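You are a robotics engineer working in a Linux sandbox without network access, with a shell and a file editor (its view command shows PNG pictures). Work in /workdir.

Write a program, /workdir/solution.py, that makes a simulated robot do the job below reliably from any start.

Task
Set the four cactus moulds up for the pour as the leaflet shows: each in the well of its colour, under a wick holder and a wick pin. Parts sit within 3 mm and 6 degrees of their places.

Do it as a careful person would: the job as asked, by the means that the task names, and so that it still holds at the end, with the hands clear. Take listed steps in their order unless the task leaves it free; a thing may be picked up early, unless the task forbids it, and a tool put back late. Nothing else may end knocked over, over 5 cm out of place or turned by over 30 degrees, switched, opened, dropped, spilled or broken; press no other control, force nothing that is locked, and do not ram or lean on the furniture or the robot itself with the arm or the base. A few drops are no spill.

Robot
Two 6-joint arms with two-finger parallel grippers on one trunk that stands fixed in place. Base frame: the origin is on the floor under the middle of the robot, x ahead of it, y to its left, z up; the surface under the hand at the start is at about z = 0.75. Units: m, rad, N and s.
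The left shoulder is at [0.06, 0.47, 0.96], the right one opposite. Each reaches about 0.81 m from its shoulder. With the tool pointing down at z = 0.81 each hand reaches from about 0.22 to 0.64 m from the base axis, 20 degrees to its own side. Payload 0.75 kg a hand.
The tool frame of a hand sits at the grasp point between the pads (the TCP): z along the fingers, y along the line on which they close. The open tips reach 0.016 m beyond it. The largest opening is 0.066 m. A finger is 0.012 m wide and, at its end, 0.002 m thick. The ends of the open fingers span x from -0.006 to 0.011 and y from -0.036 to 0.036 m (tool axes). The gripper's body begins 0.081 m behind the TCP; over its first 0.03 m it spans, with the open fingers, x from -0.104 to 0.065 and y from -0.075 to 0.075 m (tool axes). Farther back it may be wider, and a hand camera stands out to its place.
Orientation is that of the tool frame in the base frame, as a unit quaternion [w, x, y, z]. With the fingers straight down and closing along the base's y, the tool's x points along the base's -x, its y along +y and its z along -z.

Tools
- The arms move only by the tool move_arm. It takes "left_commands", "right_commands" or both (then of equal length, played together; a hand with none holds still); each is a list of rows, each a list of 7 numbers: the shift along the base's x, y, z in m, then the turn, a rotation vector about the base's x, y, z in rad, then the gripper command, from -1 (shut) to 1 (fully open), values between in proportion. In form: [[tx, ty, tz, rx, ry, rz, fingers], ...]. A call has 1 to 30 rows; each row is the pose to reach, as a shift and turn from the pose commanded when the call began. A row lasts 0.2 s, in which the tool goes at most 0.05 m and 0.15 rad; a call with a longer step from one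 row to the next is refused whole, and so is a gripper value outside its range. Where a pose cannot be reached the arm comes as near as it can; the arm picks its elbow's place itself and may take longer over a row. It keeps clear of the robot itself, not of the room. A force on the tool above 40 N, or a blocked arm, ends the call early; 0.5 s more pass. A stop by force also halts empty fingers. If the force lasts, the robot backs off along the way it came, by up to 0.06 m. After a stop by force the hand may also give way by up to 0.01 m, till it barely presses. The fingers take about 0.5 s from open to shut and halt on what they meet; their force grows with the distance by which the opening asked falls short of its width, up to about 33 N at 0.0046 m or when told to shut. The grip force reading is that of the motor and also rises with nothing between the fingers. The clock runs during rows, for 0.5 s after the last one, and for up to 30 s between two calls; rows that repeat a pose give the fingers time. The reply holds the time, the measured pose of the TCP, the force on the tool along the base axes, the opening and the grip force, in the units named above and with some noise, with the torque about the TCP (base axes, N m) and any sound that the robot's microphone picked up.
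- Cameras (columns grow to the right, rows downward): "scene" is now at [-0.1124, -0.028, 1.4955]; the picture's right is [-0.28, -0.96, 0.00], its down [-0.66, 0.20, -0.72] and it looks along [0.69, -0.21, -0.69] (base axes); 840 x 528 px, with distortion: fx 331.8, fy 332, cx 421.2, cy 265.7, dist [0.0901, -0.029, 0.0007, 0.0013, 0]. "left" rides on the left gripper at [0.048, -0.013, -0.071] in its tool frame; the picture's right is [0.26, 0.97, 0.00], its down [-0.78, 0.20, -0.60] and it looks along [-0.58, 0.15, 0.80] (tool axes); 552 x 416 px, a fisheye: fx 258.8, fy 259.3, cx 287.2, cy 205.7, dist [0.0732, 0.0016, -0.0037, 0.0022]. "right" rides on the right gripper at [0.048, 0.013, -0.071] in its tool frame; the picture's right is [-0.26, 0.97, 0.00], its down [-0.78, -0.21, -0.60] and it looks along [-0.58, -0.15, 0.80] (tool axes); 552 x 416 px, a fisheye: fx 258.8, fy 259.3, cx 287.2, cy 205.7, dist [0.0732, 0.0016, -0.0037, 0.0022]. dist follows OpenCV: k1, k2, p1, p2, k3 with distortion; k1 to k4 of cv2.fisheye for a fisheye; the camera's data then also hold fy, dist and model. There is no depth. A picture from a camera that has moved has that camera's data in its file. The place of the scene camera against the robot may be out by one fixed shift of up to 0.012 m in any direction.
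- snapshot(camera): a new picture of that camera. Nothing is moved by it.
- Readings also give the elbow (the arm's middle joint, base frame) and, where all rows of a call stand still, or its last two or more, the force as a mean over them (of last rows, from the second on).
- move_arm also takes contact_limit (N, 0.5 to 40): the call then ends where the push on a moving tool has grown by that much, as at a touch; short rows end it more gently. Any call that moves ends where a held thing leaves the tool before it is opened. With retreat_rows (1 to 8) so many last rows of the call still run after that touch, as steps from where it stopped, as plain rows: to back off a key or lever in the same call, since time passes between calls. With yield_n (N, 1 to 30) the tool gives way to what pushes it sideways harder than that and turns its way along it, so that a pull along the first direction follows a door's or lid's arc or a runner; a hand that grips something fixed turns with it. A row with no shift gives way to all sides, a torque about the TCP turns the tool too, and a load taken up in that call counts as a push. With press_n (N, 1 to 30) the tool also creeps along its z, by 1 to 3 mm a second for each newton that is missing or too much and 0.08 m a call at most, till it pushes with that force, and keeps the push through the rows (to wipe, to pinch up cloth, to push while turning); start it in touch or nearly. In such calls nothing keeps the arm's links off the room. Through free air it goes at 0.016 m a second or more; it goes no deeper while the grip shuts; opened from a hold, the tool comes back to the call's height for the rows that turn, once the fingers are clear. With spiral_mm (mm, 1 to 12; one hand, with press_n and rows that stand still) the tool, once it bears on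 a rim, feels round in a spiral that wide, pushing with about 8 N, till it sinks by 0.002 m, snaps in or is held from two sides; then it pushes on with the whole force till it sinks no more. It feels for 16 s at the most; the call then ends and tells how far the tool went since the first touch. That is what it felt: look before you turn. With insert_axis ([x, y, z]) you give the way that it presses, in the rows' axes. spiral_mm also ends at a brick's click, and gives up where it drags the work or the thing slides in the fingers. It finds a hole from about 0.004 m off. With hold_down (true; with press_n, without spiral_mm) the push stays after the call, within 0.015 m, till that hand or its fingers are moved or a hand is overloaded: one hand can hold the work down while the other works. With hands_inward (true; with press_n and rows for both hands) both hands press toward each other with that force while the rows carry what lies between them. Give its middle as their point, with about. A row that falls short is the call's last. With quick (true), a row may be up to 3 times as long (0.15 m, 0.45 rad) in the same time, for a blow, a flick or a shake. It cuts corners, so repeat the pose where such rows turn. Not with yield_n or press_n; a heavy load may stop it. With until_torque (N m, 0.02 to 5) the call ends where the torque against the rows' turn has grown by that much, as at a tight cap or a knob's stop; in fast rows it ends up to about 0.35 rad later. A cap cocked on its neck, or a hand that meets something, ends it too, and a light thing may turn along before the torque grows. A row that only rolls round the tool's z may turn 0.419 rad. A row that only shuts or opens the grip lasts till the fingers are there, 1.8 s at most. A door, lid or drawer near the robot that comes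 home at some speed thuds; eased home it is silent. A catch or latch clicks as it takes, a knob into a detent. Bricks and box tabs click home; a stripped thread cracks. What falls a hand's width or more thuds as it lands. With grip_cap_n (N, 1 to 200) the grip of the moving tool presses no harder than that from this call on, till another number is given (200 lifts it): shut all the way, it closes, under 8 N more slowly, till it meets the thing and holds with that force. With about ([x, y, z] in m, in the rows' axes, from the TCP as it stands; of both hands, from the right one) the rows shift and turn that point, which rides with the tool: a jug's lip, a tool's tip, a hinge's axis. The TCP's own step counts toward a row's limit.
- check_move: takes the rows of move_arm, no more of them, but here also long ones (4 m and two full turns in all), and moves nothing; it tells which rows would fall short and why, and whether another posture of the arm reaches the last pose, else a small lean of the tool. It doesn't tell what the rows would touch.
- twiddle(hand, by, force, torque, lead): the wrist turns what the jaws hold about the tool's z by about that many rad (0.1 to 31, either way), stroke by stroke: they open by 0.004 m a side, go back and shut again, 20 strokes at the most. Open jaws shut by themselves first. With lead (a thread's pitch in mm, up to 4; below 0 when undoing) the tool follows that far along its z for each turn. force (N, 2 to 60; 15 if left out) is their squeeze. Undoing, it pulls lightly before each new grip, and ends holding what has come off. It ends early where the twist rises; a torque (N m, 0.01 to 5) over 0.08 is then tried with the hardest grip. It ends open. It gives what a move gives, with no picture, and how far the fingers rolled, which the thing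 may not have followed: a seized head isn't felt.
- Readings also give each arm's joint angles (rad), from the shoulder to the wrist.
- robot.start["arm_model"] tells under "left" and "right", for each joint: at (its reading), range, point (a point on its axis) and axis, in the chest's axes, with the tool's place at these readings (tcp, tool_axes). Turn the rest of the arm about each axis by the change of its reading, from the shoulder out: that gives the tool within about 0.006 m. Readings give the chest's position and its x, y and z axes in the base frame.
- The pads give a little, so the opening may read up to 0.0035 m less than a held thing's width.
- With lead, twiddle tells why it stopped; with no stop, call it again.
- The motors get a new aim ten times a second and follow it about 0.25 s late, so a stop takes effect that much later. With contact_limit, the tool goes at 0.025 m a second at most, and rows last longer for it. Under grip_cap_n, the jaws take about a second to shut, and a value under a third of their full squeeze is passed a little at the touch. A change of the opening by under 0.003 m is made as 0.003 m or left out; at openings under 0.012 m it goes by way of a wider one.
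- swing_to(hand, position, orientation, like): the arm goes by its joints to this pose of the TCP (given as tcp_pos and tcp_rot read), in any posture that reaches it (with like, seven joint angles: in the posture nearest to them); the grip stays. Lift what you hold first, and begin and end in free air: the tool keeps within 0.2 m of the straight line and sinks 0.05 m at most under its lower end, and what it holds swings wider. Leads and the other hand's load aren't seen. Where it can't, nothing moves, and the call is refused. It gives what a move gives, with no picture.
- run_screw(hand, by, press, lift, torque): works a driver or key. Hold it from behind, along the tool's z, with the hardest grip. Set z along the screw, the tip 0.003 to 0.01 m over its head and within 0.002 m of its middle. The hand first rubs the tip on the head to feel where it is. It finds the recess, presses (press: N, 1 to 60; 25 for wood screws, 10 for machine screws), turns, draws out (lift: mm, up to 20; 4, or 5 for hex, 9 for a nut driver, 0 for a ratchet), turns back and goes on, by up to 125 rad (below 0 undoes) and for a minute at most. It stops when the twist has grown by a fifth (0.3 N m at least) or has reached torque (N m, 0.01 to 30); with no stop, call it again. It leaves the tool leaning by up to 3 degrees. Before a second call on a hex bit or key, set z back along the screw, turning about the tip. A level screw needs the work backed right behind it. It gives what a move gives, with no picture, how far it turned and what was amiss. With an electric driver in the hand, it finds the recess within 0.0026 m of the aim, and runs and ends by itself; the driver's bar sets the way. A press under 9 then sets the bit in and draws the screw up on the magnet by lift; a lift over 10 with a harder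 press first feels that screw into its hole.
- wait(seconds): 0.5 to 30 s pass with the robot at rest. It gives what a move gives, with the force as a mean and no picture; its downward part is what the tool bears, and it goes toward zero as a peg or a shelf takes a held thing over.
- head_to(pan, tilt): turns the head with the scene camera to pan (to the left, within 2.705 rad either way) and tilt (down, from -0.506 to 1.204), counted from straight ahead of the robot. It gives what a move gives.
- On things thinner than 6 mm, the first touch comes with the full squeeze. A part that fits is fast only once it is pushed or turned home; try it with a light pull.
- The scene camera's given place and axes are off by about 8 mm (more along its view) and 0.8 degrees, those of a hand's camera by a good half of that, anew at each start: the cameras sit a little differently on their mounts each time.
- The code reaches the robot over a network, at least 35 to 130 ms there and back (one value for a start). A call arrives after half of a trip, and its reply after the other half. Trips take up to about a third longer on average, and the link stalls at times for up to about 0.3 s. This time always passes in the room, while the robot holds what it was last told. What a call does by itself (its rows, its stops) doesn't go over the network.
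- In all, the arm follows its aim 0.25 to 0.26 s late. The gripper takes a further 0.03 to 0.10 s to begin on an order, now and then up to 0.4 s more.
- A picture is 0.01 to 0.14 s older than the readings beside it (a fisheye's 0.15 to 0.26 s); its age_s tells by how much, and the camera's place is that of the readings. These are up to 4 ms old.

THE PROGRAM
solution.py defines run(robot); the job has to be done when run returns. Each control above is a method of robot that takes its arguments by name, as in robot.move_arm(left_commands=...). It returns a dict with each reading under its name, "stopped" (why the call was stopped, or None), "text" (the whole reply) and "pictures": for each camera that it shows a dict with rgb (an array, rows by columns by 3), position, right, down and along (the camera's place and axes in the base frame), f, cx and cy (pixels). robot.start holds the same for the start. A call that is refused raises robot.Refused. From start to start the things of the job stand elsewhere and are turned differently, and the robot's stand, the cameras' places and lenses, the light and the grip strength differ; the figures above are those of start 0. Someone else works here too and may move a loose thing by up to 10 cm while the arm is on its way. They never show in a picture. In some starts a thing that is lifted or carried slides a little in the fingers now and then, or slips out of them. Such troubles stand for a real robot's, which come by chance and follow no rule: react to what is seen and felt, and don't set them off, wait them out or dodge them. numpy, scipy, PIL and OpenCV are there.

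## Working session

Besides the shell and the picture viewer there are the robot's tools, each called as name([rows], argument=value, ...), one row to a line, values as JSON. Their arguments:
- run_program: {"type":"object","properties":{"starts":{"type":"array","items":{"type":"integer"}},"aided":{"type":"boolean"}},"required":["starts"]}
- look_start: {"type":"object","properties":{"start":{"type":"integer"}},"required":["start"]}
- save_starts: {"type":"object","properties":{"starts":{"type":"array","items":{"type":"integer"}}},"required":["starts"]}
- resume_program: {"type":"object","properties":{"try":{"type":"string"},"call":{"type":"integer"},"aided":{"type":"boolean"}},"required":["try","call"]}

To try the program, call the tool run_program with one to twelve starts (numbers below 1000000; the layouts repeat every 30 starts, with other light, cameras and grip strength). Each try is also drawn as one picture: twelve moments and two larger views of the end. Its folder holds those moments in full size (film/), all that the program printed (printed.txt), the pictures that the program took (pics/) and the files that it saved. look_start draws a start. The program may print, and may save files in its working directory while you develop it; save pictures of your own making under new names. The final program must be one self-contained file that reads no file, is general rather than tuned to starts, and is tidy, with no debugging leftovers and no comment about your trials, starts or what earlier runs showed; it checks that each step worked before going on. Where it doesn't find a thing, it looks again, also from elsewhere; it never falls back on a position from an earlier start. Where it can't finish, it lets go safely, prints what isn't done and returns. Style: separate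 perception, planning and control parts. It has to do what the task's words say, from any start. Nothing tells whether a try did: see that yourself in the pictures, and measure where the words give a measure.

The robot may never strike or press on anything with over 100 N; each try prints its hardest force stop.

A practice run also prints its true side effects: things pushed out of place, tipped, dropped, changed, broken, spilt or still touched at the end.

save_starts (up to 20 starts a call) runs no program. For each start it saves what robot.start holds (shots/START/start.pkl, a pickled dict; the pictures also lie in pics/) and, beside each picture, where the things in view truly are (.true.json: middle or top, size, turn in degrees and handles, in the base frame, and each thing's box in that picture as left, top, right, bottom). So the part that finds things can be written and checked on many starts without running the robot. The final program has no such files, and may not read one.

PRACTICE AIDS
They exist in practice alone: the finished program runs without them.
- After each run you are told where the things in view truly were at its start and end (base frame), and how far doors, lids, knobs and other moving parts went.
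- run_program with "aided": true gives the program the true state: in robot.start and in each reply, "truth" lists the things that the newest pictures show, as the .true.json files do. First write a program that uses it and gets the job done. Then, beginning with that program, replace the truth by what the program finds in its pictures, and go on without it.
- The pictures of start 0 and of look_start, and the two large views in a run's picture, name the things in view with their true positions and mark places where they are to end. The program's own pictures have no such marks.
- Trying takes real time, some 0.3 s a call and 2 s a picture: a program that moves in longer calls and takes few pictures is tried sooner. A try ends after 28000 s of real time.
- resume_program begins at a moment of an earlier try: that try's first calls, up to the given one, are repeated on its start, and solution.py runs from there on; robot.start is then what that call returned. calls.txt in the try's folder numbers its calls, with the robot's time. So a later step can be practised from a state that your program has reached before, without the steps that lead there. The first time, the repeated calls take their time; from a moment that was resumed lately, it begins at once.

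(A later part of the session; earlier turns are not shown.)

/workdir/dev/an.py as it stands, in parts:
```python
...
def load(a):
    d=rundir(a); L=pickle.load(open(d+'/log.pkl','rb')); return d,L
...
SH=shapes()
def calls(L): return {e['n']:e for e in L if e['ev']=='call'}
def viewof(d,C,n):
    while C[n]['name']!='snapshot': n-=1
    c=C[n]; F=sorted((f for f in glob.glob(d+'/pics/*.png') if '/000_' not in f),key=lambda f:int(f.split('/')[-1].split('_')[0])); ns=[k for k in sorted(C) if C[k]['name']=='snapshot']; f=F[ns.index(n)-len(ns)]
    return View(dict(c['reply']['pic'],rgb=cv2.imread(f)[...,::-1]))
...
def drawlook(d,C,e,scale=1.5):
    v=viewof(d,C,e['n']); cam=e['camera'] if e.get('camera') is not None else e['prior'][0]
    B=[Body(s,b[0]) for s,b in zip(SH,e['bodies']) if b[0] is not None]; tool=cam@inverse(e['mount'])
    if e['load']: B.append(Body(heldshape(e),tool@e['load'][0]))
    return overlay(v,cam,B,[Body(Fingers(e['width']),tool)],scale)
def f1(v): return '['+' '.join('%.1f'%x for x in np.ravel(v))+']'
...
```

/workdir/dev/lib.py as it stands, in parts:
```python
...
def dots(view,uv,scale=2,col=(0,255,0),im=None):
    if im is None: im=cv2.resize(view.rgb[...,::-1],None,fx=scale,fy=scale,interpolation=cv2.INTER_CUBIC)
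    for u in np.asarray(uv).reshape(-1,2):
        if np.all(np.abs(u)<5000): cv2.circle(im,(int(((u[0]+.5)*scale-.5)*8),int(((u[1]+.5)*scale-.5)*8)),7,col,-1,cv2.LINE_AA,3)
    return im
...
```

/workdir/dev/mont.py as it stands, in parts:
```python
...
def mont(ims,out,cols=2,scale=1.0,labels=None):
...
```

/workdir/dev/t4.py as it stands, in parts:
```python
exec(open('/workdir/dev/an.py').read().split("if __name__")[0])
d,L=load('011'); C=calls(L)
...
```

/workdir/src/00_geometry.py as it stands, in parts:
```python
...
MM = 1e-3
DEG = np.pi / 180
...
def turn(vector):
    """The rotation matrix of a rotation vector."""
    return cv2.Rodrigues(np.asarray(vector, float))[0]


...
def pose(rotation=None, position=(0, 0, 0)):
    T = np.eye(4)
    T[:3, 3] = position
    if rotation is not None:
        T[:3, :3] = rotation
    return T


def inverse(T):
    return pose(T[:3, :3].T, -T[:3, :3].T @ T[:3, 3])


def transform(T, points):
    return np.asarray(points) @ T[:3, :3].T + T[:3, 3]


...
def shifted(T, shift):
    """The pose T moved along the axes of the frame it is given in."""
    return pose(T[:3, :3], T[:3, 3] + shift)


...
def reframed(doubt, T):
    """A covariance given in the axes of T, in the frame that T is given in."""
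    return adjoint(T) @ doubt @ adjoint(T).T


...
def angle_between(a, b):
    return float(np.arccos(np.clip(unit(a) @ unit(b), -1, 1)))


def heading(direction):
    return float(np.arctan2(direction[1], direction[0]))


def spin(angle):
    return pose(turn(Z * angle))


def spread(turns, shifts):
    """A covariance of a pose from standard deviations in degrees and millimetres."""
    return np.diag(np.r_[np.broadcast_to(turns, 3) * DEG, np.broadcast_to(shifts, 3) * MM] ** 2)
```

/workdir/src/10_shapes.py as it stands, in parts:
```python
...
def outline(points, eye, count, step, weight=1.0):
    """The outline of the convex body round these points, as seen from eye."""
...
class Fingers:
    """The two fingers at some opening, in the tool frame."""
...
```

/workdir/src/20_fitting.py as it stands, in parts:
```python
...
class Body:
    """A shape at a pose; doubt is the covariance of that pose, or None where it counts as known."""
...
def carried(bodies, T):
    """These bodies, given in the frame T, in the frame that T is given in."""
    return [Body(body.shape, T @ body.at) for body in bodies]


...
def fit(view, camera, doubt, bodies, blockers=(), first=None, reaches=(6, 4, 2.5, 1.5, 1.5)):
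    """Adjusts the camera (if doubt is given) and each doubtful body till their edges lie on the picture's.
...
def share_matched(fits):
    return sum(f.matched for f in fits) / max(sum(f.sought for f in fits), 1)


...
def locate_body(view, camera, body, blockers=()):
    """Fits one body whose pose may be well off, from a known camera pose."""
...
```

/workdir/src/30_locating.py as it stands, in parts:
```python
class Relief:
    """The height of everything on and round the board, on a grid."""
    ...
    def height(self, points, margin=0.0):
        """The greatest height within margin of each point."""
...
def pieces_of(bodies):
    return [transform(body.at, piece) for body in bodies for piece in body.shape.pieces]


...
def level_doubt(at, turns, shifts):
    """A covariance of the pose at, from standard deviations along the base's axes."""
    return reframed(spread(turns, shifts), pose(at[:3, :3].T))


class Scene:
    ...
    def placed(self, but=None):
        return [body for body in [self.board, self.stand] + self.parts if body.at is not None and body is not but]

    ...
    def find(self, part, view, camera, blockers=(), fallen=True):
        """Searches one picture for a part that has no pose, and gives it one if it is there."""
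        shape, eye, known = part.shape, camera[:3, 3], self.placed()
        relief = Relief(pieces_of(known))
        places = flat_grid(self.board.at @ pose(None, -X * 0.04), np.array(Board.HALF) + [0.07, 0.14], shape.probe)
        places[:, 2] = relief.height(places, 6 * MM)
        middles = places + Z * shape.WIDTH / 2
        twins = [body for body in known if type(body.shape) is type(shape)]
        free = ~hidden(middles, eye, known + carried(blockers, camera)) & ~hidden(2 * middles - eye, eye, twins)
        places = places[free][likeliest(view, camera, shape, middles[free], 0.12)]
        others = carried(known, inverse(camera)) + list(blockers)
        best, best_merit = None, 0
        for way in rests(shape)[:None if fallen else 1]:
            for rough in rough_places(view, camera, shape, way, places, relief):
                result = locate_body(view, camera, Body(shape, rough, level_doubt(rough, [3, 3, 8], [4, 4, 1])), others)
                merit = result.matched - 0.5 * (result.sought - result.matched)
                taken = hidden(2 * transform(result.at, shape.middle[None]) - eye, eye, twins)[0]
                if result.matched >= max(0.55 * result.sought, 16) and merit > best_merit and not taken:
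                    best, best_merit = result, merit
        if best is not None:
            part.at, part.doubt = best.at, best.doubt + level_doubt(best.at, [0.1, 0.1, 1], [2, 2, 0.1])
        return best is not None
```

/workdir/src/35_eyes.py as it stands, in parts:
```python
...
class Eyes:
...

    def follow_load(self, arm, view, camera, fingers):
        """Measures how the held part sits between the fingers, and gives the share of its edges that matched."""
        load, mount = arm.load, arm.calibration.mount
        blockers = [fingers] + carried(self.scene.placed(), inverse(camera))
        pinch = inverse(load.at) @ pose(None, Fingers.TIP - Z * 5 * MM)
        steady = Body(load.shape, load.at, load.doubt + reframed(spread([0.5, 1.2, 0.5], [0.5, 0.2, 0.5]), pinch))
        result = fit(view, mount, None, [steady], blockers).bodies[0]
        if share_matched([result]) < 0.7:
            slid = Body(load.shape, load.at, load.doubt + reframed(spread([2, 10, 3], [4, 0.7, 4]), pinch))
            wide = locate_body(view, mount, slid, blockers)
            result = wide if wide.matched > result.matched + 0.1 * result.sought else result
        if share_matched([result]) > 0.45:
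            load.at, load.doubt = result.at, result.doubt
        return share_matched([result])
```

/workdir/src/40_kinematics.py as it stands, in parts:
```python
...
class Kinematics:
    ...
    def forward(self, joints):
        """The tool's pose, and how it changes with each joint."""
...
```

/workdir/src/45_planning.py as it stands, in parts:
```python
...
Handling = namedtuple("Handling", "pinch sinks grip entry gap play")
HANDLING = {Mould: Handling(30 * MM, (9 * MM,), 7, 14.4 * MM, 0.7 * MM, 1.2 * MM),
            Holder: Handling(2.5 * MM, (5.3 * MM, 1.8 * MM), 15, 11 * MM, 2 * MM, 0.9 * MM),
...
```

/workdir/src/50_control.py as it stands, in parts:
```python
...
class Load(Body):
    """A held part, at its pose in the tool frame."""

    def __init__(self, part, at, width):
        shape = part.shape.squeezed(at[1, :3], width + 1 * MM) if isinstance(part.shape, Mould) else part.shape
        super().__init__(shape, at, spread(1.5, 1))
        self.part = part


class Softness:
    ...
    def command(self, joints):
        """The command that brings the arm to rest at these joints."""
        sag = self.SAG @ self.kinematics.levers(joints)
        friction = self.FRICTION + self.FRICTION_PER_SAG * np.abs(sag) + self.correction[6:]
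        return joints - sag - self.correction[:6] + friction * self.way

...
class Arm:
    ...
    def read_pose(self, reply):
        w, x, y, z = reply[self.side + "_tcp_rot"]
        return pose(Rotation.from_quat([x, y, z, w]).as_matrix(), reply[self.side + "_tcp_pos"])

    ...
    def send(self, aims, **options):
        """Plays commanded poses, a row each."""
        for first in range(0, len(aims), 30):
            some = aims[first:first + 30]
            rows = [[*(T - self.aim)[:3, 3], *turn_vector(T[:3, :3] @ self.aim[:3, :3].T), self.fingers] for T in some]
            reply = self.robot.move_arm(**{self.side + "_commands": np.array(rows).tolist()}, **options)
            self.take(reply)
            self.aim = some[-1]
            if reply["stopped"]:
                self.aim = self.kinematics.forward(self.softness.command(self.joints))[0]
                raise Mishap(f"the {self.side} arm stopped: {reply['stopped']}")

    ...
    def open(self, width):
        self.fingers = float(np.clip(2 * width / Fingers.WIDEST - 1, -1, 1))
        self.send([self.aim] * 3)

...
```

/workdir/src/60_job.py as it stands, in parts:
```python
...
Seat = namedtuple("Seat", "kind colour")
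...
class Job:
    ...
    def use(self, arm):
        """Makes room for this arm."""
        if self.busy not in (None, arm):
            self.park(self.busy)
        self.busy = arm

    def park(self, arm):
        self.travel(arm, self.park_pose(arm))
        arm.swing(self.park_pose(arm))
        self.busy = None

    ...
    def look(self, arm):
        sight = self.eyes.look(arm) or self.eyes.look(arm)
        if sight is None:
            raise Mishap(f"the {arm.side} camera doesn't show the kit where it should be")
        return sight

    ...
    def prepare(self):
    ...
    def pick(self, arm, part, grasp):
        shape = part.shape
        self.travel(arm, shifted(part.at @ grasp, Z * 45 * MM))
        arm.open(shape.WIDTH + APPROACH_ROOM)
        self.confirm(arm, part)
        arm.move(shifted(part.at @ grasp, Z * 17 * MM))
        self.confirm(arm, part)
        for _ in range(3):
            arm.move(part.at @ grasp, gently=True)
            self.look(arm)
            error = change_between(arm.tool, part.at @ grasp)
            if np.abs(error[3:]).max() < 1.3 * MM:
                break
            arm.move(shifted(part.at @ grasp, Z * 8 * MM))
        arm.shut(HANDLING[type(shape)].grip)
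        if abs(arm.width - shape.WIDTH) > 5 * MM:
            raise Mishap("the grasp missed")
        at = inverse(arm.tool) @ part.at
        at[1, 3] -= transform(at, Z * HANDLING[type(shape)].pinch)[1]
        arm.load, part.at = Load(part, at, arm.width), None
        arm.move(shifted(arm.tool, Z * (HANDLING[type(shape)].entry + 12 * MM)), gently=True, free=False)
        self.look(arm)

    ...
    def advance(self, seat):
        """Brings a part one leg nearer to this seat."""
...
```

View /workdir/v/a.png

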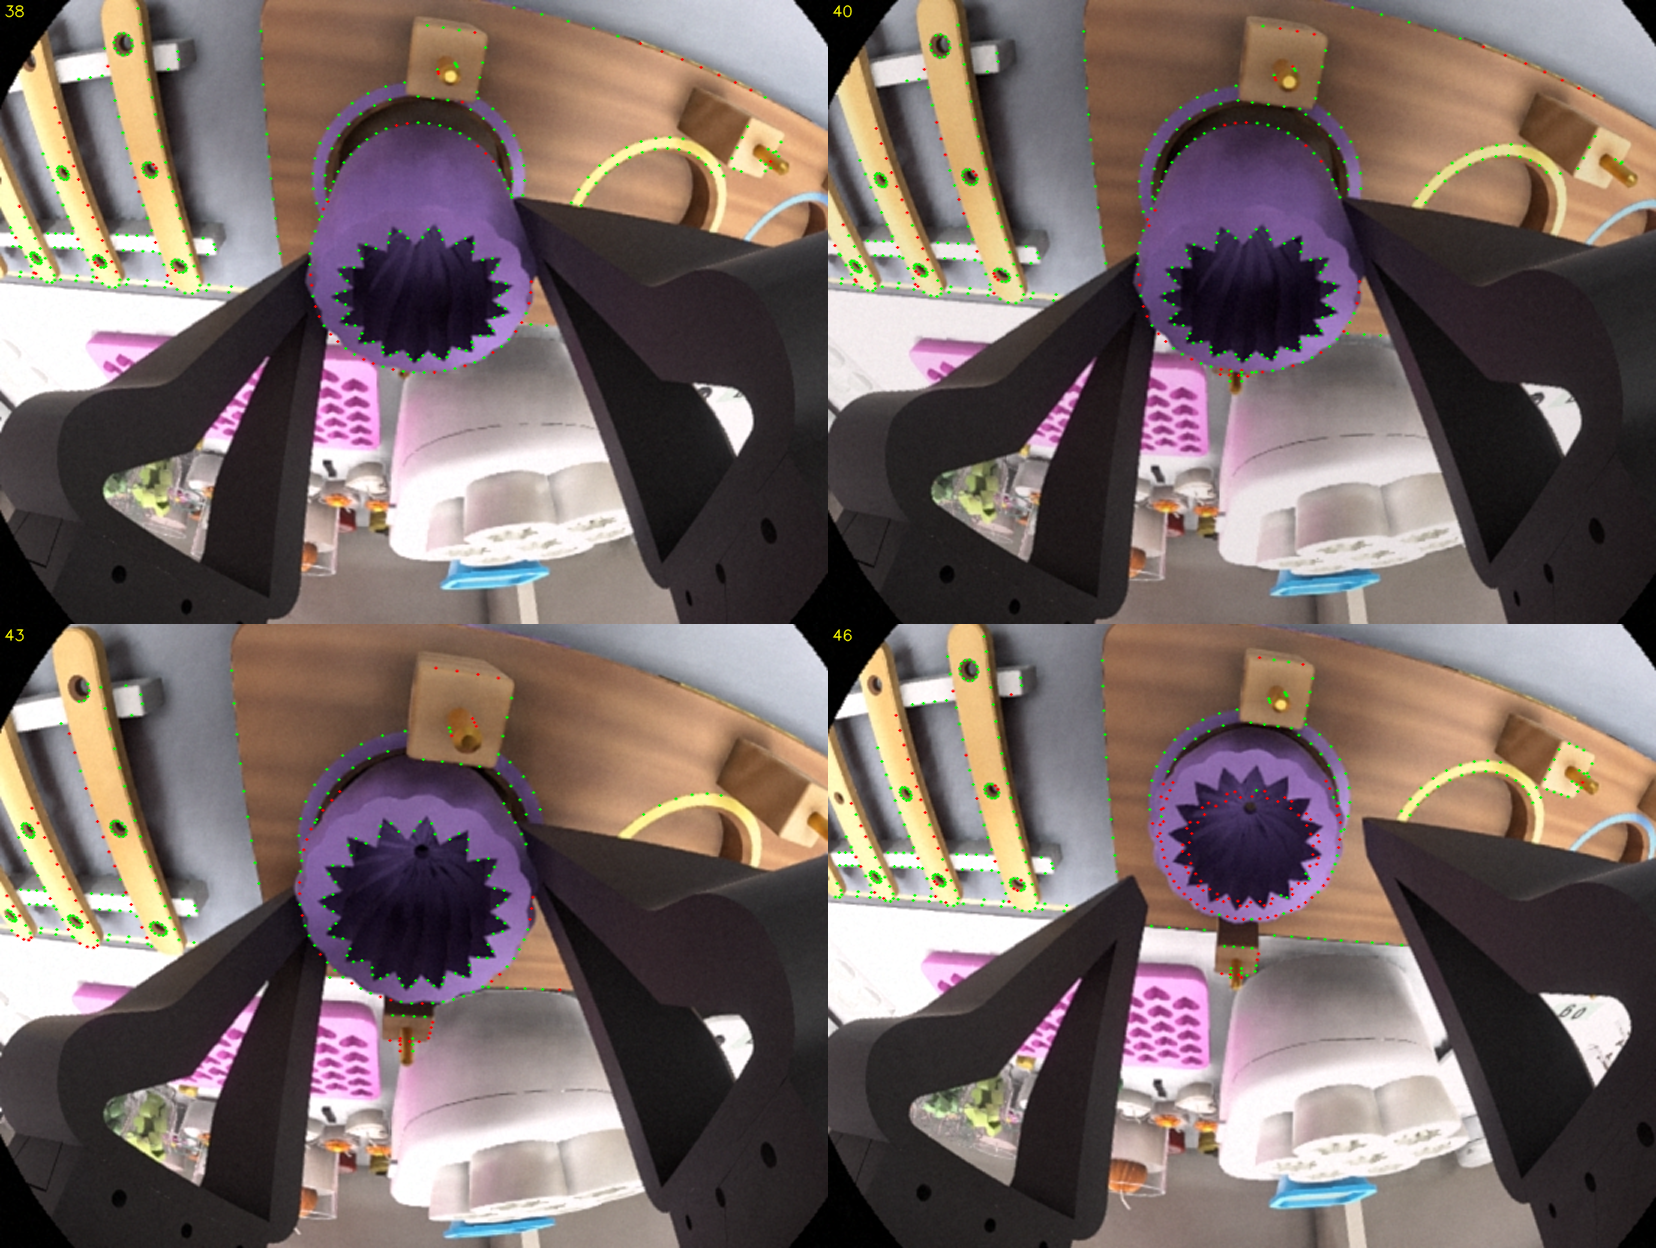

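```bash
cd /workdir; cat > dev/mb1.py <<'E'
import sys; sys.argv=['x','none']
exec(open('/workdir/dev/an.py').read())
class Only:
    def __init__(s,m,which): s.m,s.which,s.solids=m,which,m.solids
    def edges(s,eye):
        return s.m.star if s.which=='star' else outline(s.m.points,eye,70,0,0.6)
for run in ('012_start17','012_start3','011_start3'):
    d,L=load(run); C=calls(L)
    for e in L:
        if e['ev']!='look' or e.get('camera') is None or e['load']: continue
        v=viewof(d,C,e['n']); cam=e['camera']; b=e['bodies'][2]
        if b[0] is None: continue
        B=e['bodies'][0][0]; dist=np.linalg.norm(b[0][:3,3]-cam[:3,3])
        if dist>0.2: continue
        fing=[Body(Fingers(e['width']),inverse(e['mount']))]
        out=[]
        for w in ('star','outline'):
            r=fit(v,cam,None,[Body(Only(SH[2],w),b[0],spread([.01,.01,3],3))],fing,None,(3,2,1.5,1.5)).bodies[0]
            out.append(w+f1(transform(inverse(B),r.at[:3,3])*1e3)+'%d/%d'%(r.matched,r.sought))
        print(run,e['n'],'d %.0f'%(dist*1e3),'est',f1(transform(inverse(B),b[0][:3,3])*1e3),f1(b[0][:2,2]*57.3),*out, 'cam',f1(transform(inverse(B),cam[:3,3])*1e3))
E
python3 dev/mb1.py
```

```text
012_start17 19 d 156 est [-40.6 216.9 1.2] [1.3 0.3] star[-40.8 216.8 1.6]64/64 outline[-40.7 216.6 1.3]59/70 cam [-84.8 187.9 147.8]
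012_start17 21 d 128 est [-40.7 216.8 1.4] [1.2 0.3] star[-40.8 216.7 1.8]64/64 outline[-40.7 216.7 1.2]60/70 cam [-84.3 190.0 118.8]
012_start17 23 d 114 est [-40.6 216.8 1.4] [1.1 0.3] star[-40.7 216.7 1.6]64/64 outline[-40.4 216.7 0.9]58/70 cam [-84.4 190.3 103.5]
012_start17 26 d 113 est [-40.6 216.8 1.4] [1.0 0.3] star[-40.7 216.7 1.6]63/64 outline[-40.5 216.7 0.9]54/70 cam [-85.3 189.1 101.0]
012_start17 29 d 113 est [-40.5 216.8 1.5] [1.0 0.3] star[-40.6 216.7 1.7]64/64 outline[-40.4 216.7 1.1]52/70 cam [-84.8 190.9 102.0]
012_start17 46 d 138 est [60.3 -120.0 8.0] [-0.0 0.0] star[60.9 -119.9 5.3]22/64 outline[59.3 -120.9 10.7]39/70 cam [5.6 -128.1 134.7]
012_start3 17 d 150 est [-40.5 216.3 1.1] [0.7 0.6] star[-40.5 216.2 1.2]64/64 outline[-40.4 216.2 0.7]64/70 cam [-73.1 158.1 135.1]
012_start3 19 d 125 est [-40.5 216.3 1.0] [0.6 0.5] star[-40.5 216.3 1.1]64/64 outline[-40.3 216.4 0.5]55/70 cam [-78.6 162.1 107.2]
012_start3 21 d 110 est [-40.4 216.5 0.9] [0.5 0.5] star[-40.4 216.4 1.0]64/64 outline[-40.2 216.9 0.5]55/70 cam [-78.7 162.9 89.3]
012_start3 24 d 115 est [-40.3 216.5 0.9] [0.5 0.4] star[-40.3 216.5 0.9]64/64 outline[-40.2 216.6 0.7]57/70 cam [-77.2 165.7 96.7]
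012_start3 27 d 112 est [-40.3 216.6 0.9] [0.5 0.4] star[-40.4 216.6 0.9]64/64 outline[-40.3 216.8 0.6]56/70 cam [-78.2 163.8 91.9]
011_start3 18 d 151 est [-40.1 216.7 0.7] [0.6 0.5] star[-40.2 216.5 1.1]64/64 outline[-40.3 216.1 1.1]58/70 cam [-74.3 162.9 137.2]
011_start3 20 d 123 est [-40.1 216.7 0.7] [0.5 0.3] star[-40.2 216.6 0.9]64/64 outline[-40.2 216.7 0.6]55/70 cam [-79.0 163.7 104.3]
011_start3 22 d 109 est [-40.1 216.7 0.7] [0.4 0.3] star[-40.3 216.5 0.8]64/64 outline[-40.1 216.9 0.4]54/70 cam [-77.8 162.6 87.5]
011_start3 25 d 113 est [-40.2 216.7 0.7] [0.4 0.3] star[-40.3 216.5 0.8]63/64 outline[-40.1 216.7 0.5]55/70 cam [-77.7 163.4 93.1]
011_start3 28 d 114 est [-40.2 216.8 0.7] [0.4 0.3] star[-40.3 216.6 0.9]64/64 outline[-40.1 216.8 0.4]55/70 cam [-78.2 163.7 94.1]
```

```bash
cd /workdir; python3 - <<'E'
import re
def sub(f,a,b,n=1):
    s=open(f).read(); assert s.count(a)>=1,(f,a); open(f,'w').write(s.replace(a,b) if n==0 else s.replace(a,b,n))
sub('src/50_control.py',"self.aim = self.kinematics.forward(self.softness.command(self.joints))[0]\n","self.aim = self.read_pose(reply)\n")
sub('src/50_control.py','''    """A held part, at its pose in the tool frame."""
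''','''    """A held part, at its pose in the tool frame.  bias takes that pose to the one at which it fits a picture best."""
''')
sub('src/50_control.py',"self.part = part\n","self.part, self.bias = part, np.eye(4)\n")
sub('src/35_eyes.py',open('src/35_eyes.py').read().split('    def follow_load')[1],'''(self, arm, view, camera, fingers):
        """Measures how the held part sits between the fingers, and gives the share of its edges that matched."""
        load, mount = arm.load, arm.calibration.mount
        blockers = [fingers] + carried(self.scene.placed(), inverse(camera))
        pinch = inverse(load.at) @ pose(None, Fingers.TIP - Z * 5 * MM)
        steady = Body(load.shape, load.bias @ load.at, load.doubt + reframed(spread([0.5, 1.2, 0.5], [0.5, 0.2, 0.5]), pinch))
        result = fit(view, mount, None, [steady], blockers).bodies[0]
        if share_matched([result]) < 0.7:
            slid = Body(load.shape, steady.at, load.doubt + reframed(spread([2, 10, 3], [4, 0.7, 4]), pinch))
            wide = locate_body(view, mount, slid, blockers)
            result = wide if wide.matched > result.matched + 0.1 * result.sought else result
        if share_matched([result]) > 0.45:
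            load.at, load.doubt = inverse(load.bias) @ result.at, result.doubt
        return share_matched([result])

    def gauge_load(self, arm, resting):
        """Learns the bias of the last look at a held part that still has the height and tilt of this resting pose.

        One picture tells a part's distance and tilt less exactly than its support does.
        """
        load, tool = arm.load, arm.tool
        seen, eye = tool @ load.at, transform(tool, arm.calibration.mount[:3, 3])
        ray = transform(seen, load.shape.middle) - eye
        middle = eye + ray * (transform(resting, load.shape.middle) - eye)[2] / ray[2]
        R = turn(np.cross(seen[:3, 2], resting[:3, 2])) @ seen[:3, :3]
        if np.linalg.norm(middle - eye - ray) < 4 * MM and angle_between(seen[:3, 2], resting[:3, 2]) < 3 * DEG:
            at = inverse(tool) @ pose(R, middle - R @ load.shape.middle)
            load.at, load.bias = at, load.at @ inverse(at)
''')
sub('src/30_locating.py','''        if best is not None:
            part.at, part.doubt = best.at, best.doubt + level_doubt(best.at, [0.1, 0.1, 1], [2, 2, 0.1])
        return best is not None
''','''        if best is not None:
            part.at, part.doubt = best.at, best.doubt + level_doubt(best.at, [0.1, 0.1, 1], [2, 2, 0.1])
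            self.settle(part, view, camera, blockers)
        return best is not None

    def settle(self, part, view, camera, blockers=()):
        """Where a part seems to stand level on what lies under it, and the picture allows it, takes it that it does."""
        shape, known = part.shape, self.placed(part)
        level = shifted(spin(heading(part.at[:3, 0])), part.at[:3, 3])
        feet = transform(level, shape.points[shape.points[:, 2] < shape.points[:, 2].min() + 1e-6])
        level = shifted(level, Z * (Relief(pieces_of(known)).height(feet).max() - feet[0, 2]))
        if abs((level - part.at)[2, 3]) < 5 * MM and angle_between(part.at[:3, 2], Z) < 8 * DEG:
            others = carried(known, inverse(camera)) + list(blockers)
            free = fit(view, camera, None, [part], others, None, (1.5,)).bodies[0]
            held = fit(view, camera, None, [Body(shape, level, spread([0.1, 0.1, 3], [3, 3, 0.1]))], others).bodies[0]
            if held.matched > 0.85 * free.matched:
                part.at, part.doubt = held.at, held.doubt + spread([0, 0, 1], [2, 2, 0])
''')
sub('src/60_job.py','''        arm.load, part.at = Load(part, at, arm.width), None
''','''        arm.load, resting, part.at = Load(part, at, arm.width), part.at, None
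        if self.look(arm).shares[arm.load] > 0.6:
            self.eyes.gauge_load(arm, resting)
''')
sub('src/45_planning.py',"(9 * MM,), 7,","(9 * MM,), 12,")
E
cat > dev/x1.py <<'E'

def _work(self):
    self.prepare()
    arm = self.arms[1]
    self.use(arm)
    for parts, kind in ((self.scene.holders, Holder), (self.scene.pins, Pin)):
        seat = Seat(kind, "yellow")
        self.advance(seat)
    self.park(self.busy)
Job.work = _work
E
dev/build.sh dev/x1.py dev/hook.py
```

```text
1663 solution.py
```

run_program(starts=[17], aided=true)

```text
start 17: the program ran to its end; ended at 137 s after 88 calls; force stops 0; side effects: wick pin is still touched; picture: runs/013_start17/film.png
truly, at the start (base frame, m): pink cactus mould middle [0.465, 0.085, 0.779], turned -90.0 degrees; three-hole wick holder middle [0.465, -0.43, 0.773], turned -90.0 degrees; wick pin middle [0.335, -0.39, 0.792], turned -90.0 degrees; blue cactus mould middle [0.365, 0.085, 0.779], turned -90.0 degrees; three-hole wick holder middle [0.465, -0.47, 0.773], turned -90.0 degrees; wick pin middle [0.335, -0.44, 0.792], turned -90.0 degrees; yellow cactus mould middle [0.465, -0.003, 0.779], turned -90.0 degrees; three-hole wick holder middle [0.465, -0.51, 0.773], turned -90.0 degrees; wick pin middle [0.335, -0.49, 0.792], turned -90.0 degrees; purple cactus mould middle [0.365, -0.003, 0.779], turned -90.0 degrees; three-hole wick holder middle [0.465, -0.55, 0.773], turned -90.0 degrees; wick pin middle [0.335, -0.54, 0.792], turned -90.0 degrees; cactus mould board middle [0.405, -0.22, 0.778], turned -90.0 degrees; mould stand middle [0.465, -0.22, 0.789], turned -90.0 degrees; seven-cup succulent mould middle [0.611, -0.263, 0.836], turned -80.0 degrees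; kitchen scale tare button middle [0.589, -0.13, 0.769], slid to -0.0 (shut 0.0, open 0.002)
truly, at the end (base frame, m): pink cactus mould middle [0.465, 0.085, 0.779], turned -90.0 degrees; three-hole wick holder middle [0.464, -0.26, 0.81], turned -90.0 degrees; wick pin middle [0.455, -0.262, 0.861], turned -109.0 degrees; blue cactus mould middle [0.365, 0.085, 0.779], turned -90.0 degrees; three-hole wick holder middle [0.465, -0.47, 0.773], turned -90.0 degrees; wick pin middle [0.335, -0.44, 0.792], turned -90.0 degrees; yellow cactus mould middle [0.465, -0.003, 0.779], turned -90.0 degrees; three-hole wick holder middle [0.465, -0.51, 0.773], turned -90.0 degrees; wick pin middle [0.335, -0.49, 0.792], turned -90.0 degrees; purple cactus mould middle [0.365, -0.003, 0.779], turned -90.0 degrees; three-hole wick holder middle [0.465, -0.55, 0.773], turned -90.0 degrees; wick pin middle [0.335, -0.54, 0.792], turned -90.0 degrees; mould stand middle [0.465, -0.22, 0.789], turned -90.0 degrees; cactus mould board middle [0.405, -0.22, 0.778], turned -90.0 degrees; seven-cup succulent mould middle [0.611, -0.263, 0.836], turned -80.0 degrees; kitchen scale tare button middle [0.589, -0.13, 0.769], slid to -0.0 (shut 0.0, open 0.002)
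truly, parts that move: kitchen scale tare button slides from 0 (shut) to 2 (open) mm: -0 at the start, -0 to -0 on the way, -0 at the end
NDLING[seat.kind].entry)
    ~~~~~~~~~~^^^^^^^^^^^^^^^^^^^^^^^^^^^^^^^^^^^^^^^^^^^^^^^^^^^^^^^^^^^^^^^^^^^^^^^^^^
  File "solution.py", line 1606, in g
    r = f(self, *a, **k)
  File "solution.py", line 1520, in place
    raise Mishap("a part doesn't go in")
<run_path>.Mishap: a part doesn't go in

calls 88 cpu 14 mishaps [(88, "a part doesn't go in")]
```

```bash
cd /workdir; python3 dev/an.py show 013_start17 12
```

```text
14 swing_to None
===== ('Holder', 'yellow')
--- pick H0 right [487.9 -428.5 771.0] lean 7
15  mv r   F [171.5 90.4 -196.6] err [1.2 0.3 2.5] 0.5° w 66.0 F [-3.2 -0.6 0.7]
17 look [0.5 1.2 0.5] 0.4° board:98 stand:100 
18  mv r   F [-2.5 -2.1 -30.5] err [0.1 0.4 -0.8] 0.2° w 29.1 F [0.5 1.4 1.6]
19 look [0.2 -0.4 0.1] 0.1° board:97 stand:88 
20  mv r g F [-0.3 0.1 -16.2] err [-0.1 -0.0 -0.2] 0.0° w 29.1 F [1.4 -0.6 1.4]
21 look [0.2 0.0 0.4] 0.1° board:100 stand:80 
22 shut w 13.8 f 13.8
23 look [-0.3 0.1 -0.1] 0.1° board:100 stand:66 load:67 dload [0.1 0.3 0.0 -0.4 0.2 0.8]
24  mv r g   [0.0 0.0 23.0] err [-0.1 -0.3 2.2] 0.2° w 13.8 F [0.8 -0.3 -3.2]
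25 look [0.0 0.1 0.0] 0.1° board:88 stand:100 load:59 dload [-0.1 -0.4 -0.1 -0.0 0.0 0.1]
--- place [484.0 -258.4 808.0]
26  mv r   F [0.0 0.0 40.5] err [0.2 0.3 2.7] 0.3° w 13.8 F [-0.9 -0.8 -2.7]
27  mv r   F [-4.1 169.9 1.4] err [-0.6 -0.8 -0.1] 0.3° w 13.8 F [-3.1 -1.1 0.2]
28 look [-1.0 -1.1 -0.4] 0.2° board:100 stand:96 load:50 dload [-0.0 0.1 -0.1 -0.0 0.0 0.0] togoal [-1.7 -1.9 32.5] tilt 0.5
29  mv r g F [1.8 1.8 -12.5] err [1.0 0.4 0.5] 0.3° w 13.8 F [-0.2 -0.1 -0.1]
30 look [-0.1 -0.1 -0.2] 0.1° board:100 stand:94 load:56 dload [-0.1 -0.0 -0.0 0.1 -0.0 -0.1] togoal [1.1 0.2 20.3] tilt 0.2
31  mv r g F [-0.8 -0.2 -6.8] err [-0.4 -0.1 -0.4] 0.4° w 13.8 F [0.7 -0.5 2.0]
32 look [0.0 0.1 0.1] 0.1° board:100 stand:93 load:62 dload [-0.1 0.1 -0.0 0.0 0.0 0.0] togoal [-0.1 -0.1 13.2] tilt 0.2
33  mv r g   [0.3 -0.0 -11.2] err [-0.4 0.3 -0.8] 0.4° w 13.8 F [2.0 0.5 0.5]
34 look [0.1 -0.2 -0.0] 0.1° stand:92 load:62 dload [-0.1 -0.3 -0.1 -0.1 0.0 0.1] togoal [-0.3 0.0 1.2] tilt 0.2
36  mv r g F [0.0 0.0 30.0] err [-0.4 0.2 1.1] 0.1° w 20.7 F [0.5 -0.4 -2.3]
37 look [-0.2 0.0 0.0] 0.1° board:100 stand:96 
===== ('Pin', 'yellow')
--- pick P3 right [355.9 -390.2 762.0] lean 8
38  mv r   F [-126.9 -131.0 17.8] err [0.8 0.5 0.8] 0.2° w 20.7 F [2.4 0.3 -1.2]
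40 look [0.2 -0.1 1.0] 0.3° board:95 stand:81 
41  mv r   F [1.4 -0.3 -29.1] err [-1.0 -0.4 -0.4] 0.5° w 28.7 F [0.0 0.7 1.6]
42 look [0.2 -0.3 0.1] 0.1° board:85 stand:75 
43  mv r g F [0.8 0.9 -16.7] err [0.2 -0.6 -0.2] 0.2° w 28.7 F [0.3 0.9 1.5]
44 look [-0.4 0.2 0.2] 0.1° board:83 stand:80 
45 shut w 12.8 f 14.5
46 look [0.1 -0.2 -0.0] 0.1° board:81 stand:85 H0:43 load:100 dload [0.2 0.1 0.0 0.1 -0.1 0.0]
47  mv r g   [0.0 0.0 56.0] err [0.1 0.3 -1.0] 0.3° w 12.8 F [0.1 0.5 -1.6]
48 look [0.0 0.2 -0.2] 0.1° board:93 stand:87 load:100 dload [5.1 -6.1 -0.1 6.7 5.2 -1.0]
--- place [483.4 -258.8 769.0]
49  mv r   F [0.0 0.0 6.0] err [0.2 0.5 -0.7] 0.2° w 12.8 F [-0.2 0.9 -2.4]
50  mv r   F [126.4 130.9 14.4] err [-0.6 1.0 1.1] 0.4° w 12.8 F [-4.3 -1.0 0.1]
51 look [0.2 -0.2 0.1] 0.1° board:96 stand:95 load:100 dload [-0.5 0.5 -0.0 -0.4 -0.4 -0.1] togoal [-0.7 0.7 67.1] tilt 0.5
52  mv r g F [0.6 -0.7 -14.1] err [-0.4 0.0 -1.0] 0.3° w 12.8 F [-0.4 -0.8 1.8]
53 look [-0.1 -0.1 -0.1] 0.0° board:98 stand:94 load:100 dload [-0.1 -0.1 0.4 0.1 -0.1 -0.2] togoal [-0.2 -0.3 51.7] tilt 0.5
54  mv r g F [0.6 0.0 -5.2] err [-0.5 -0.1 -0.4] 0.3° w 12.8 F [0.7 0.7 0.9]
55 look [0.1 0.0 -0.1] 0.1° board:98 stand:95 load:100 dload [-0.2 0.2 -0.0 -0.2 -0.2 -0.1] togoal [-0.1 -0.2 46.0] tilt 0.5
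56  mv r g   [0.3 -0.1 -13.9] err [4.6 2.5 7.1] 1.4° w 12.8 F [3.9 1.9 10.9]
57  mv r g   [-4.6 -2.5 20.9] err [0.3 0.3 0.5] 0.3° w 12.8 F [0.1 0.4 -1.7]
58 look [0.1 -0.2 0.2] 0.1° board:98 stand:95 load:100 dload [-3.8 3.3 0.2 -2.7 -3.1 1.4] togoal [-2.6 -1.9 62.1] tilt 5.0
59  mv r g F [-1.6 -0.9 -8.9] err [-0.0 0.5 0.1] 0.3° w 12.8 F [3.9 2.0 0.3]
60 look [0.4 0.3 -0.2] 0.2° board:85 stand:94 load:100 dload [-0.4 -0.0 0.5 0.0 -0.4 -0.0] togoal [0.5 0.6 52.9] tilt 0.4
61  mv r g F [-0.4 -0.9 -6.4] err [1.3 0.7 2.8] 0.4° w 12.8 F [-0.2 -0.3 1.4]
62 look [-0.2 -0.1 0.1] 0.0° board:97 stand:94 load:100 dload [-0.2 0.0 0.3 0.0 -0.2 -0.0] togoal [1.7 0.8 49.4] tilt 0.2
63  mv r g   [-1.1 -0.6 10.6] err [-0.3 -0.5 -0.9] 0.3° w 12.8 F [-0.2 0.6 -1.8]
64 look [0.0 0.0 -0.1] 0.0° board:98 stand:94 load:100 dload [-0.2 -0.1 0.2 0.1 -0.2 -0.0] togoal [-0.1 -0.7 59.1] tilt 0.4
65  mv r g F [0.2 0.4 -6.0] err [1.2 -0.1 0.7] 0.5° w 12.8 F [1.6 -0.5 0.5]
66 look [-0.1 -0.1 -0.1] 0.0° board:97 stand:94 load:100 dload [-0.3 0.0 0.3 0.0 -0.2 -0.1] togoal [1.8 -0.2 53.6] tilt 0.3
67  mv r g F [-1.2 0.2 -7.1] err [-0.7 -0.4 -1.7] 0.3° w 12.8 F [0.9 0.6 1.4]
68 look [-0.0 0.2 0.1] 0.1° board:97 stand:93 load:100 dload [-0.3 0.3 0.5 -0.2 -0.3 -0.1] togoal [-0.7 -0.3 44.9] tilt 0.6
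69  mv r g   [0.7 0.1 15.1] err [-0.2 -1.0 -1.3] 0.3° w 12.8 F [0.9 -0.5 -1.8]
70 look [0.2 -0.1 -0.0] 0.1° board:98 stand:94 load:100 dload [-0.2 0.3 0.4 -0.2 -0.2 -0.0] togoal [0.1 -1.3 58.7] tilt 0.4
71  mv r g F [-0.1 1.1 -5.7] err [0.5 -0.8 1.5] 0.1° w 12.8 F [-0.3 0.8 0.8]
72 look [0.1 0.0 0.0] 0.0° board:97 stand:94 load:100 dload [-0.2 0.2 0.3 -0.2 -0.1 -0.1] togoal [0.8 -0.6 54.4] tilt 0.2
73  mv r g F [-0.7 0.6 -7.9] err [1.0 -0.4 0.0] 0.1° w 12.8 F [0.3 0.1 1.3]
74 look [-0.0 -0.1 -0.1] 0.1° board:97 stand:94 load:100 dload [-0.1 0.1 0.3 -0.1 -0.1 -0.0] togoal [1.2 -0.6 46.4] tilt 0.3
75  mv r g   [-1.0 0.5 13.6] err [-0.1 -1.1 -0.2] 0.2° w 12.8 F [0.3 -0.8 -1.9]
76 look [0.0 0.1 -0.1] 0.0° board:98 stand:95 load:100 dload [-0.3 0.2 0.4 -0.1 -0.2 -0.1] togoal [0.4 -1.2 59.7] tilt 0.4
77  mv r g F [-0.2 0.9 -6.6] err [-0.4 -0.1 -0.2] 0.3° w 12.8 F [0.1 -0.8 1.0]
78 look [-0.1 -0.0 0.1] 0.1° board:96 stand:95 load:100 dload [-0.2 0.2 0.3 -0.1 -0.1 -0.0] togoal [-0.3 -0.1 52.9] tilt 0.2
79  mv r g F [0.6 0.1 -6.4] err [0.2 0.2 -0.1] 0.1° w 12.8 F [-0.1 -0.1 0.7]
80 look [0.1 -0.0 0.1] 0.0° board:94 stand:93 load:100 dload [-0.2 0.1 0.3 -0.1 -0.2 -0.1] togoal [0.6 0.1 46.5] tilt 0.2
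81  mv r g   [-0.5 -0.2 -14.4] err [4.6 2.0 8.2] 1.4° w 12.8 F [2.0 0.6 9.7]
82  mv r g   [-4.6 -2.0 19.8] err [-1.0 -0.2 -0.3] 0.3° w 12.8 F [1.0 -0.1 -1.2]
83 look [-0.1 -0.1 -0.2] 0.1° board:96 stand:94 load:92 dload [-0.1 -0.1 0.4 0.4 0.1 0.3] togoal [-0.1 -0.1 59.8] tilt 0.3
84  mv r g F [0.8 0.2 -6.8] err [1.3 1.0 1.4] 0.6° w 12.8 F [0.2 1.1 1.8]
85 look [0.0 0.1 0.0] 0.1° board:98 stand:95 load:92 dload [-0.1 -0.1 0.3 0.1 -0.1 0.0] togoal [2.4 1.3 54.6] tilt 0.6
86  mv r g F [-1.4 -1.2 -8.0] err [-0.3 1.2 -0.3] 0.3° w 12.8 F [0.2 -0.4 1.4]
87 look [-0.0 -0.1 -0.1] 0.1° board:97 stand:93 load:100 dload [-0.0 -0.2 0.3 0.1 0.0 0.0] togoal [0.5 1.3 46.2] tilt 0.5
88  mv r g   [0.4 -1.1 13.9] err [-1.0 0.1 -1.0] 0.2° w 12.8 F [1.3 0.7 -3.2]
88 MISHAP a part doesn't go in
```

```bash
cd /workdir; python3 dev/an.py pics 013_start17 2 1.5 23 32 46 55
```

```text
(no output)
```

View /workdir/v/a.png

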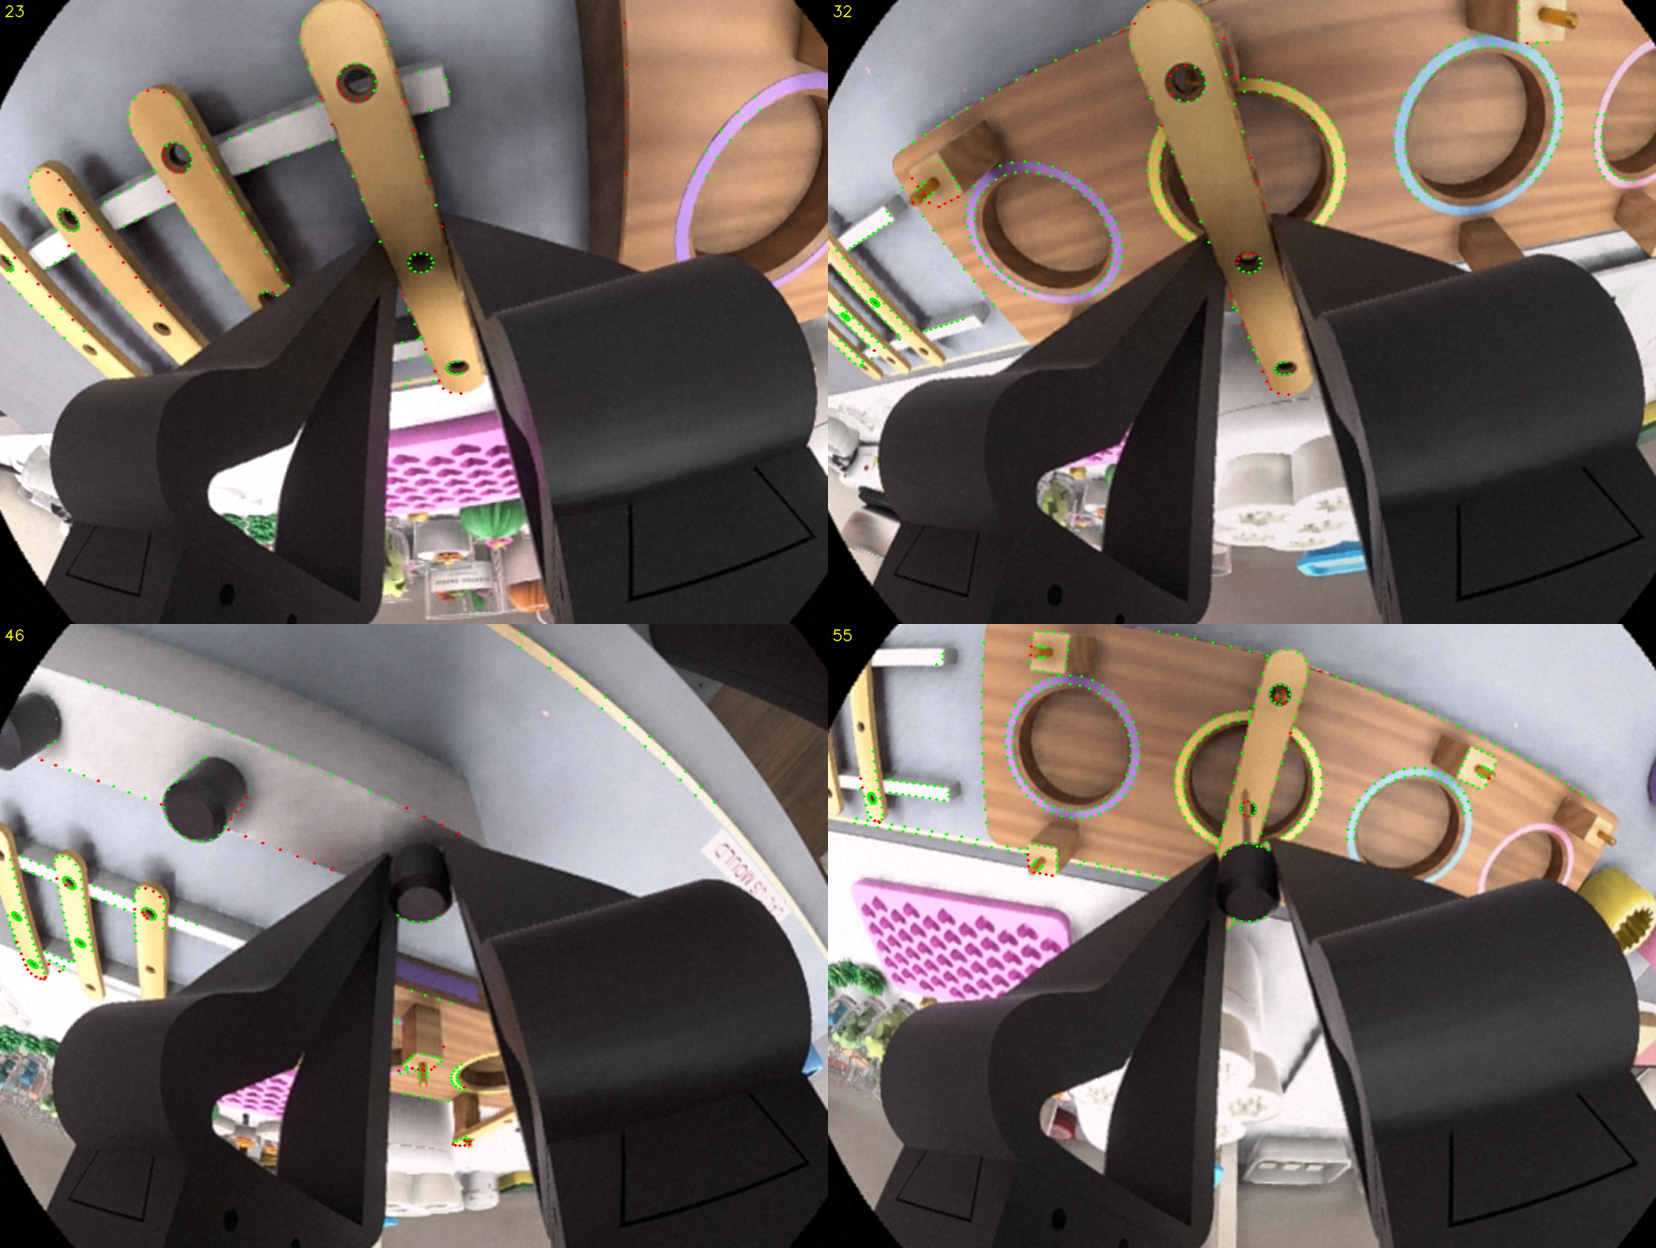

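```bash
cd /workdir; cat > dev/zoom.py <<'E'
import sys; A=sys.argv[1:]; sys.argv=['x','none']
exec(open('/workdir/dev/an.py').read())
d,L=load(A[0]); C=calls(L); x0,y0,x1,y1,sc,cols=map(int,A[1:7]); ims=[]
for n in A[7:]:
    raw=n.endswith('r'); n=int(n.rstrip('r'))
    e=[e for e in L if e['ev']=='look' and e['n']==n]
    im=drawlook(d,C,e[0],sc) if e and not raw else dots(viewof(d,C,n),[],sc)
    ims.append(im[y0*sc:y1*sc,x0*sc:x1*sc].copy())
mont(ims,'/workdir/v/a.png',cols,1,A[7:])
E
python3 dev/zoom.py 013_start17 245 95 315 210 6 4 48r 51r 55r 58r; python3 - <<'E'
import sys; sys.argv=['x','none']
exec(open('/workdir/dev/an.py').read())
d,L=load('013_start17'); C=calls(L)
for e in L:
    if e['ev']=='look' and e['n'] in (23,25,28,32,34,37,46,48,51,55,58,60):
        n=e['n']; st=e['bodies'][1][0]; S=np.array([.465,-.22,.759])
        for t in C[n]['reply']['truth']:
            if ('pin' in t['name'] and abs(t['centre'][1]+.39)<.01 and n<49 and n>40) or ('pin' in t['name'] and t['centre'][2]>.8) or ('holder' in t['name'] and n<40 and t['centre'][1]>-.44): print(n,t['name'],f1((t['centre']-S)*1e3),t['yaw'],t['tilt'],t['size'])
        if e['load']:
            T=inverse(st)@e['tool']@e['load'][0]; print('   est',f1(transform(T,[0,0,.03 if n>40 else .0025])*1e3),f1(T[:2,2]*57.3),heading(T[:3,0])/DEG,'inhand',f1(e['load'][0][:3,3]*1e3),f1(e['load'][0][:3,2]*57.3))
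E
```

```text
23 three-hole wick holder [0.0 -210.0 14.0] -90.0 0 [0.014, 0.112, 0.005]
   est [-0.3 -210.0 15.3] [0.3 -0.1] -0.3041131767159211 inhand [2.7 0.2 12.2] [-8.2 -0.1 -56.7]
25 three-hole wick holder [0.0 -210.0 40.0] -90.0 0 [0.014, 0.112, 0.005]
   est [0.1 -210.3 39.9] [-0.3 0.3] -0.22098167985388736 inhand [2.3 0.0 12.9] [-7.5 0.1 -56.8]
28 three-hole wick holder [-2.0 -42.0 84.0] -90.0 0 [0.014, 0.112, 0.005]
   est [-1.9 -41.8 84.0] [0.3 0.3] 0.03155806651948465 inhand [2.3 0.1 12.9] [-7.6 0.1 -56.8]
32 three-hole wick holder [-1.0 -40.0 65.0] -89.0 1 [0.014, 0.112, 0.005]
   est [-0.3 -40.0 64.7] [-0.1 0.1] 0.2528547451652672 inhand [2.2 0.0 12.9] [-7.7 0.3 -56.8]
34 three-hole wick holder [-1.0 -40.0 53.0] -90.0 1 [0.014, 0.112, 0.005]
   est [-0.5 -39.9 52.7] [-0.2 -0.1] -0.30009230352573585 inhand [2.3 0.1 12.9] [-7.4 0.4 -56.8]
37 three-hole wick holder [-1.0 -40.0 51.0] -90.0 0 [0.014, 0.112, 0.005]
46 wick pin [-131.0 -170.0 33.0] -90.0 0 [0.014, 0.014, 0.06]
   est [-129.9 -169.6 33.0] [0.2 -0.2] -0.8257286006785886 inhand [9.0 -0.3 61.7] [-8.0 0.1 -56.7]
48 wick pin [-130.0 -169.0 88.0] -90.0 0 [0.014, 0.014, 0.06]
   est [-126.2 -166.5 86.5] [-6.0 -5.1] -0.8409124148641095 inhand [0.9 -1.7 63.8] [-0.1 1.1 -57.3]
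51 wick pin [-6.0 -41.0 109.0] -104.0 8 [0.014, 0.014, 0.06]
   est [-1.3 -39.4 107.1] [0.4 0.2] -14.798382625034732 inhand [1.4 -1.7 63.9] [-0.8 1.1 -57.3]
55 wick pin [-5.0 -42.0 88.0] -104.0 7 [0.014, 0.014, 0.06]
   est [-0.9 -40.1 85.9] [0.2 0.4] -14.924682664401043 inhand [1.6 -1.8 64.1] [-1.1 1.2 -57.3]
58 wick pin [-7.0 -43.0 105.0] -103.0 15 [0.014, 0.014, 0.06]
   est [-1.4 -40.7 101.9] [4.2 2.6] -14.803210402735145 inhand [5.6 -2.1 62.7] [-6.1 1.6 -57.0]
60 wick pin [-6.0 -42.0 95.0] -104.0 11 [0.014, 0.014, 0.06]
   est [-0.3 -39.5 92.9] [0.1 0.4] -14.310547788446144 inhand [5.9 -2.4 62.7] [-6.4 1.9 -56.9]
```

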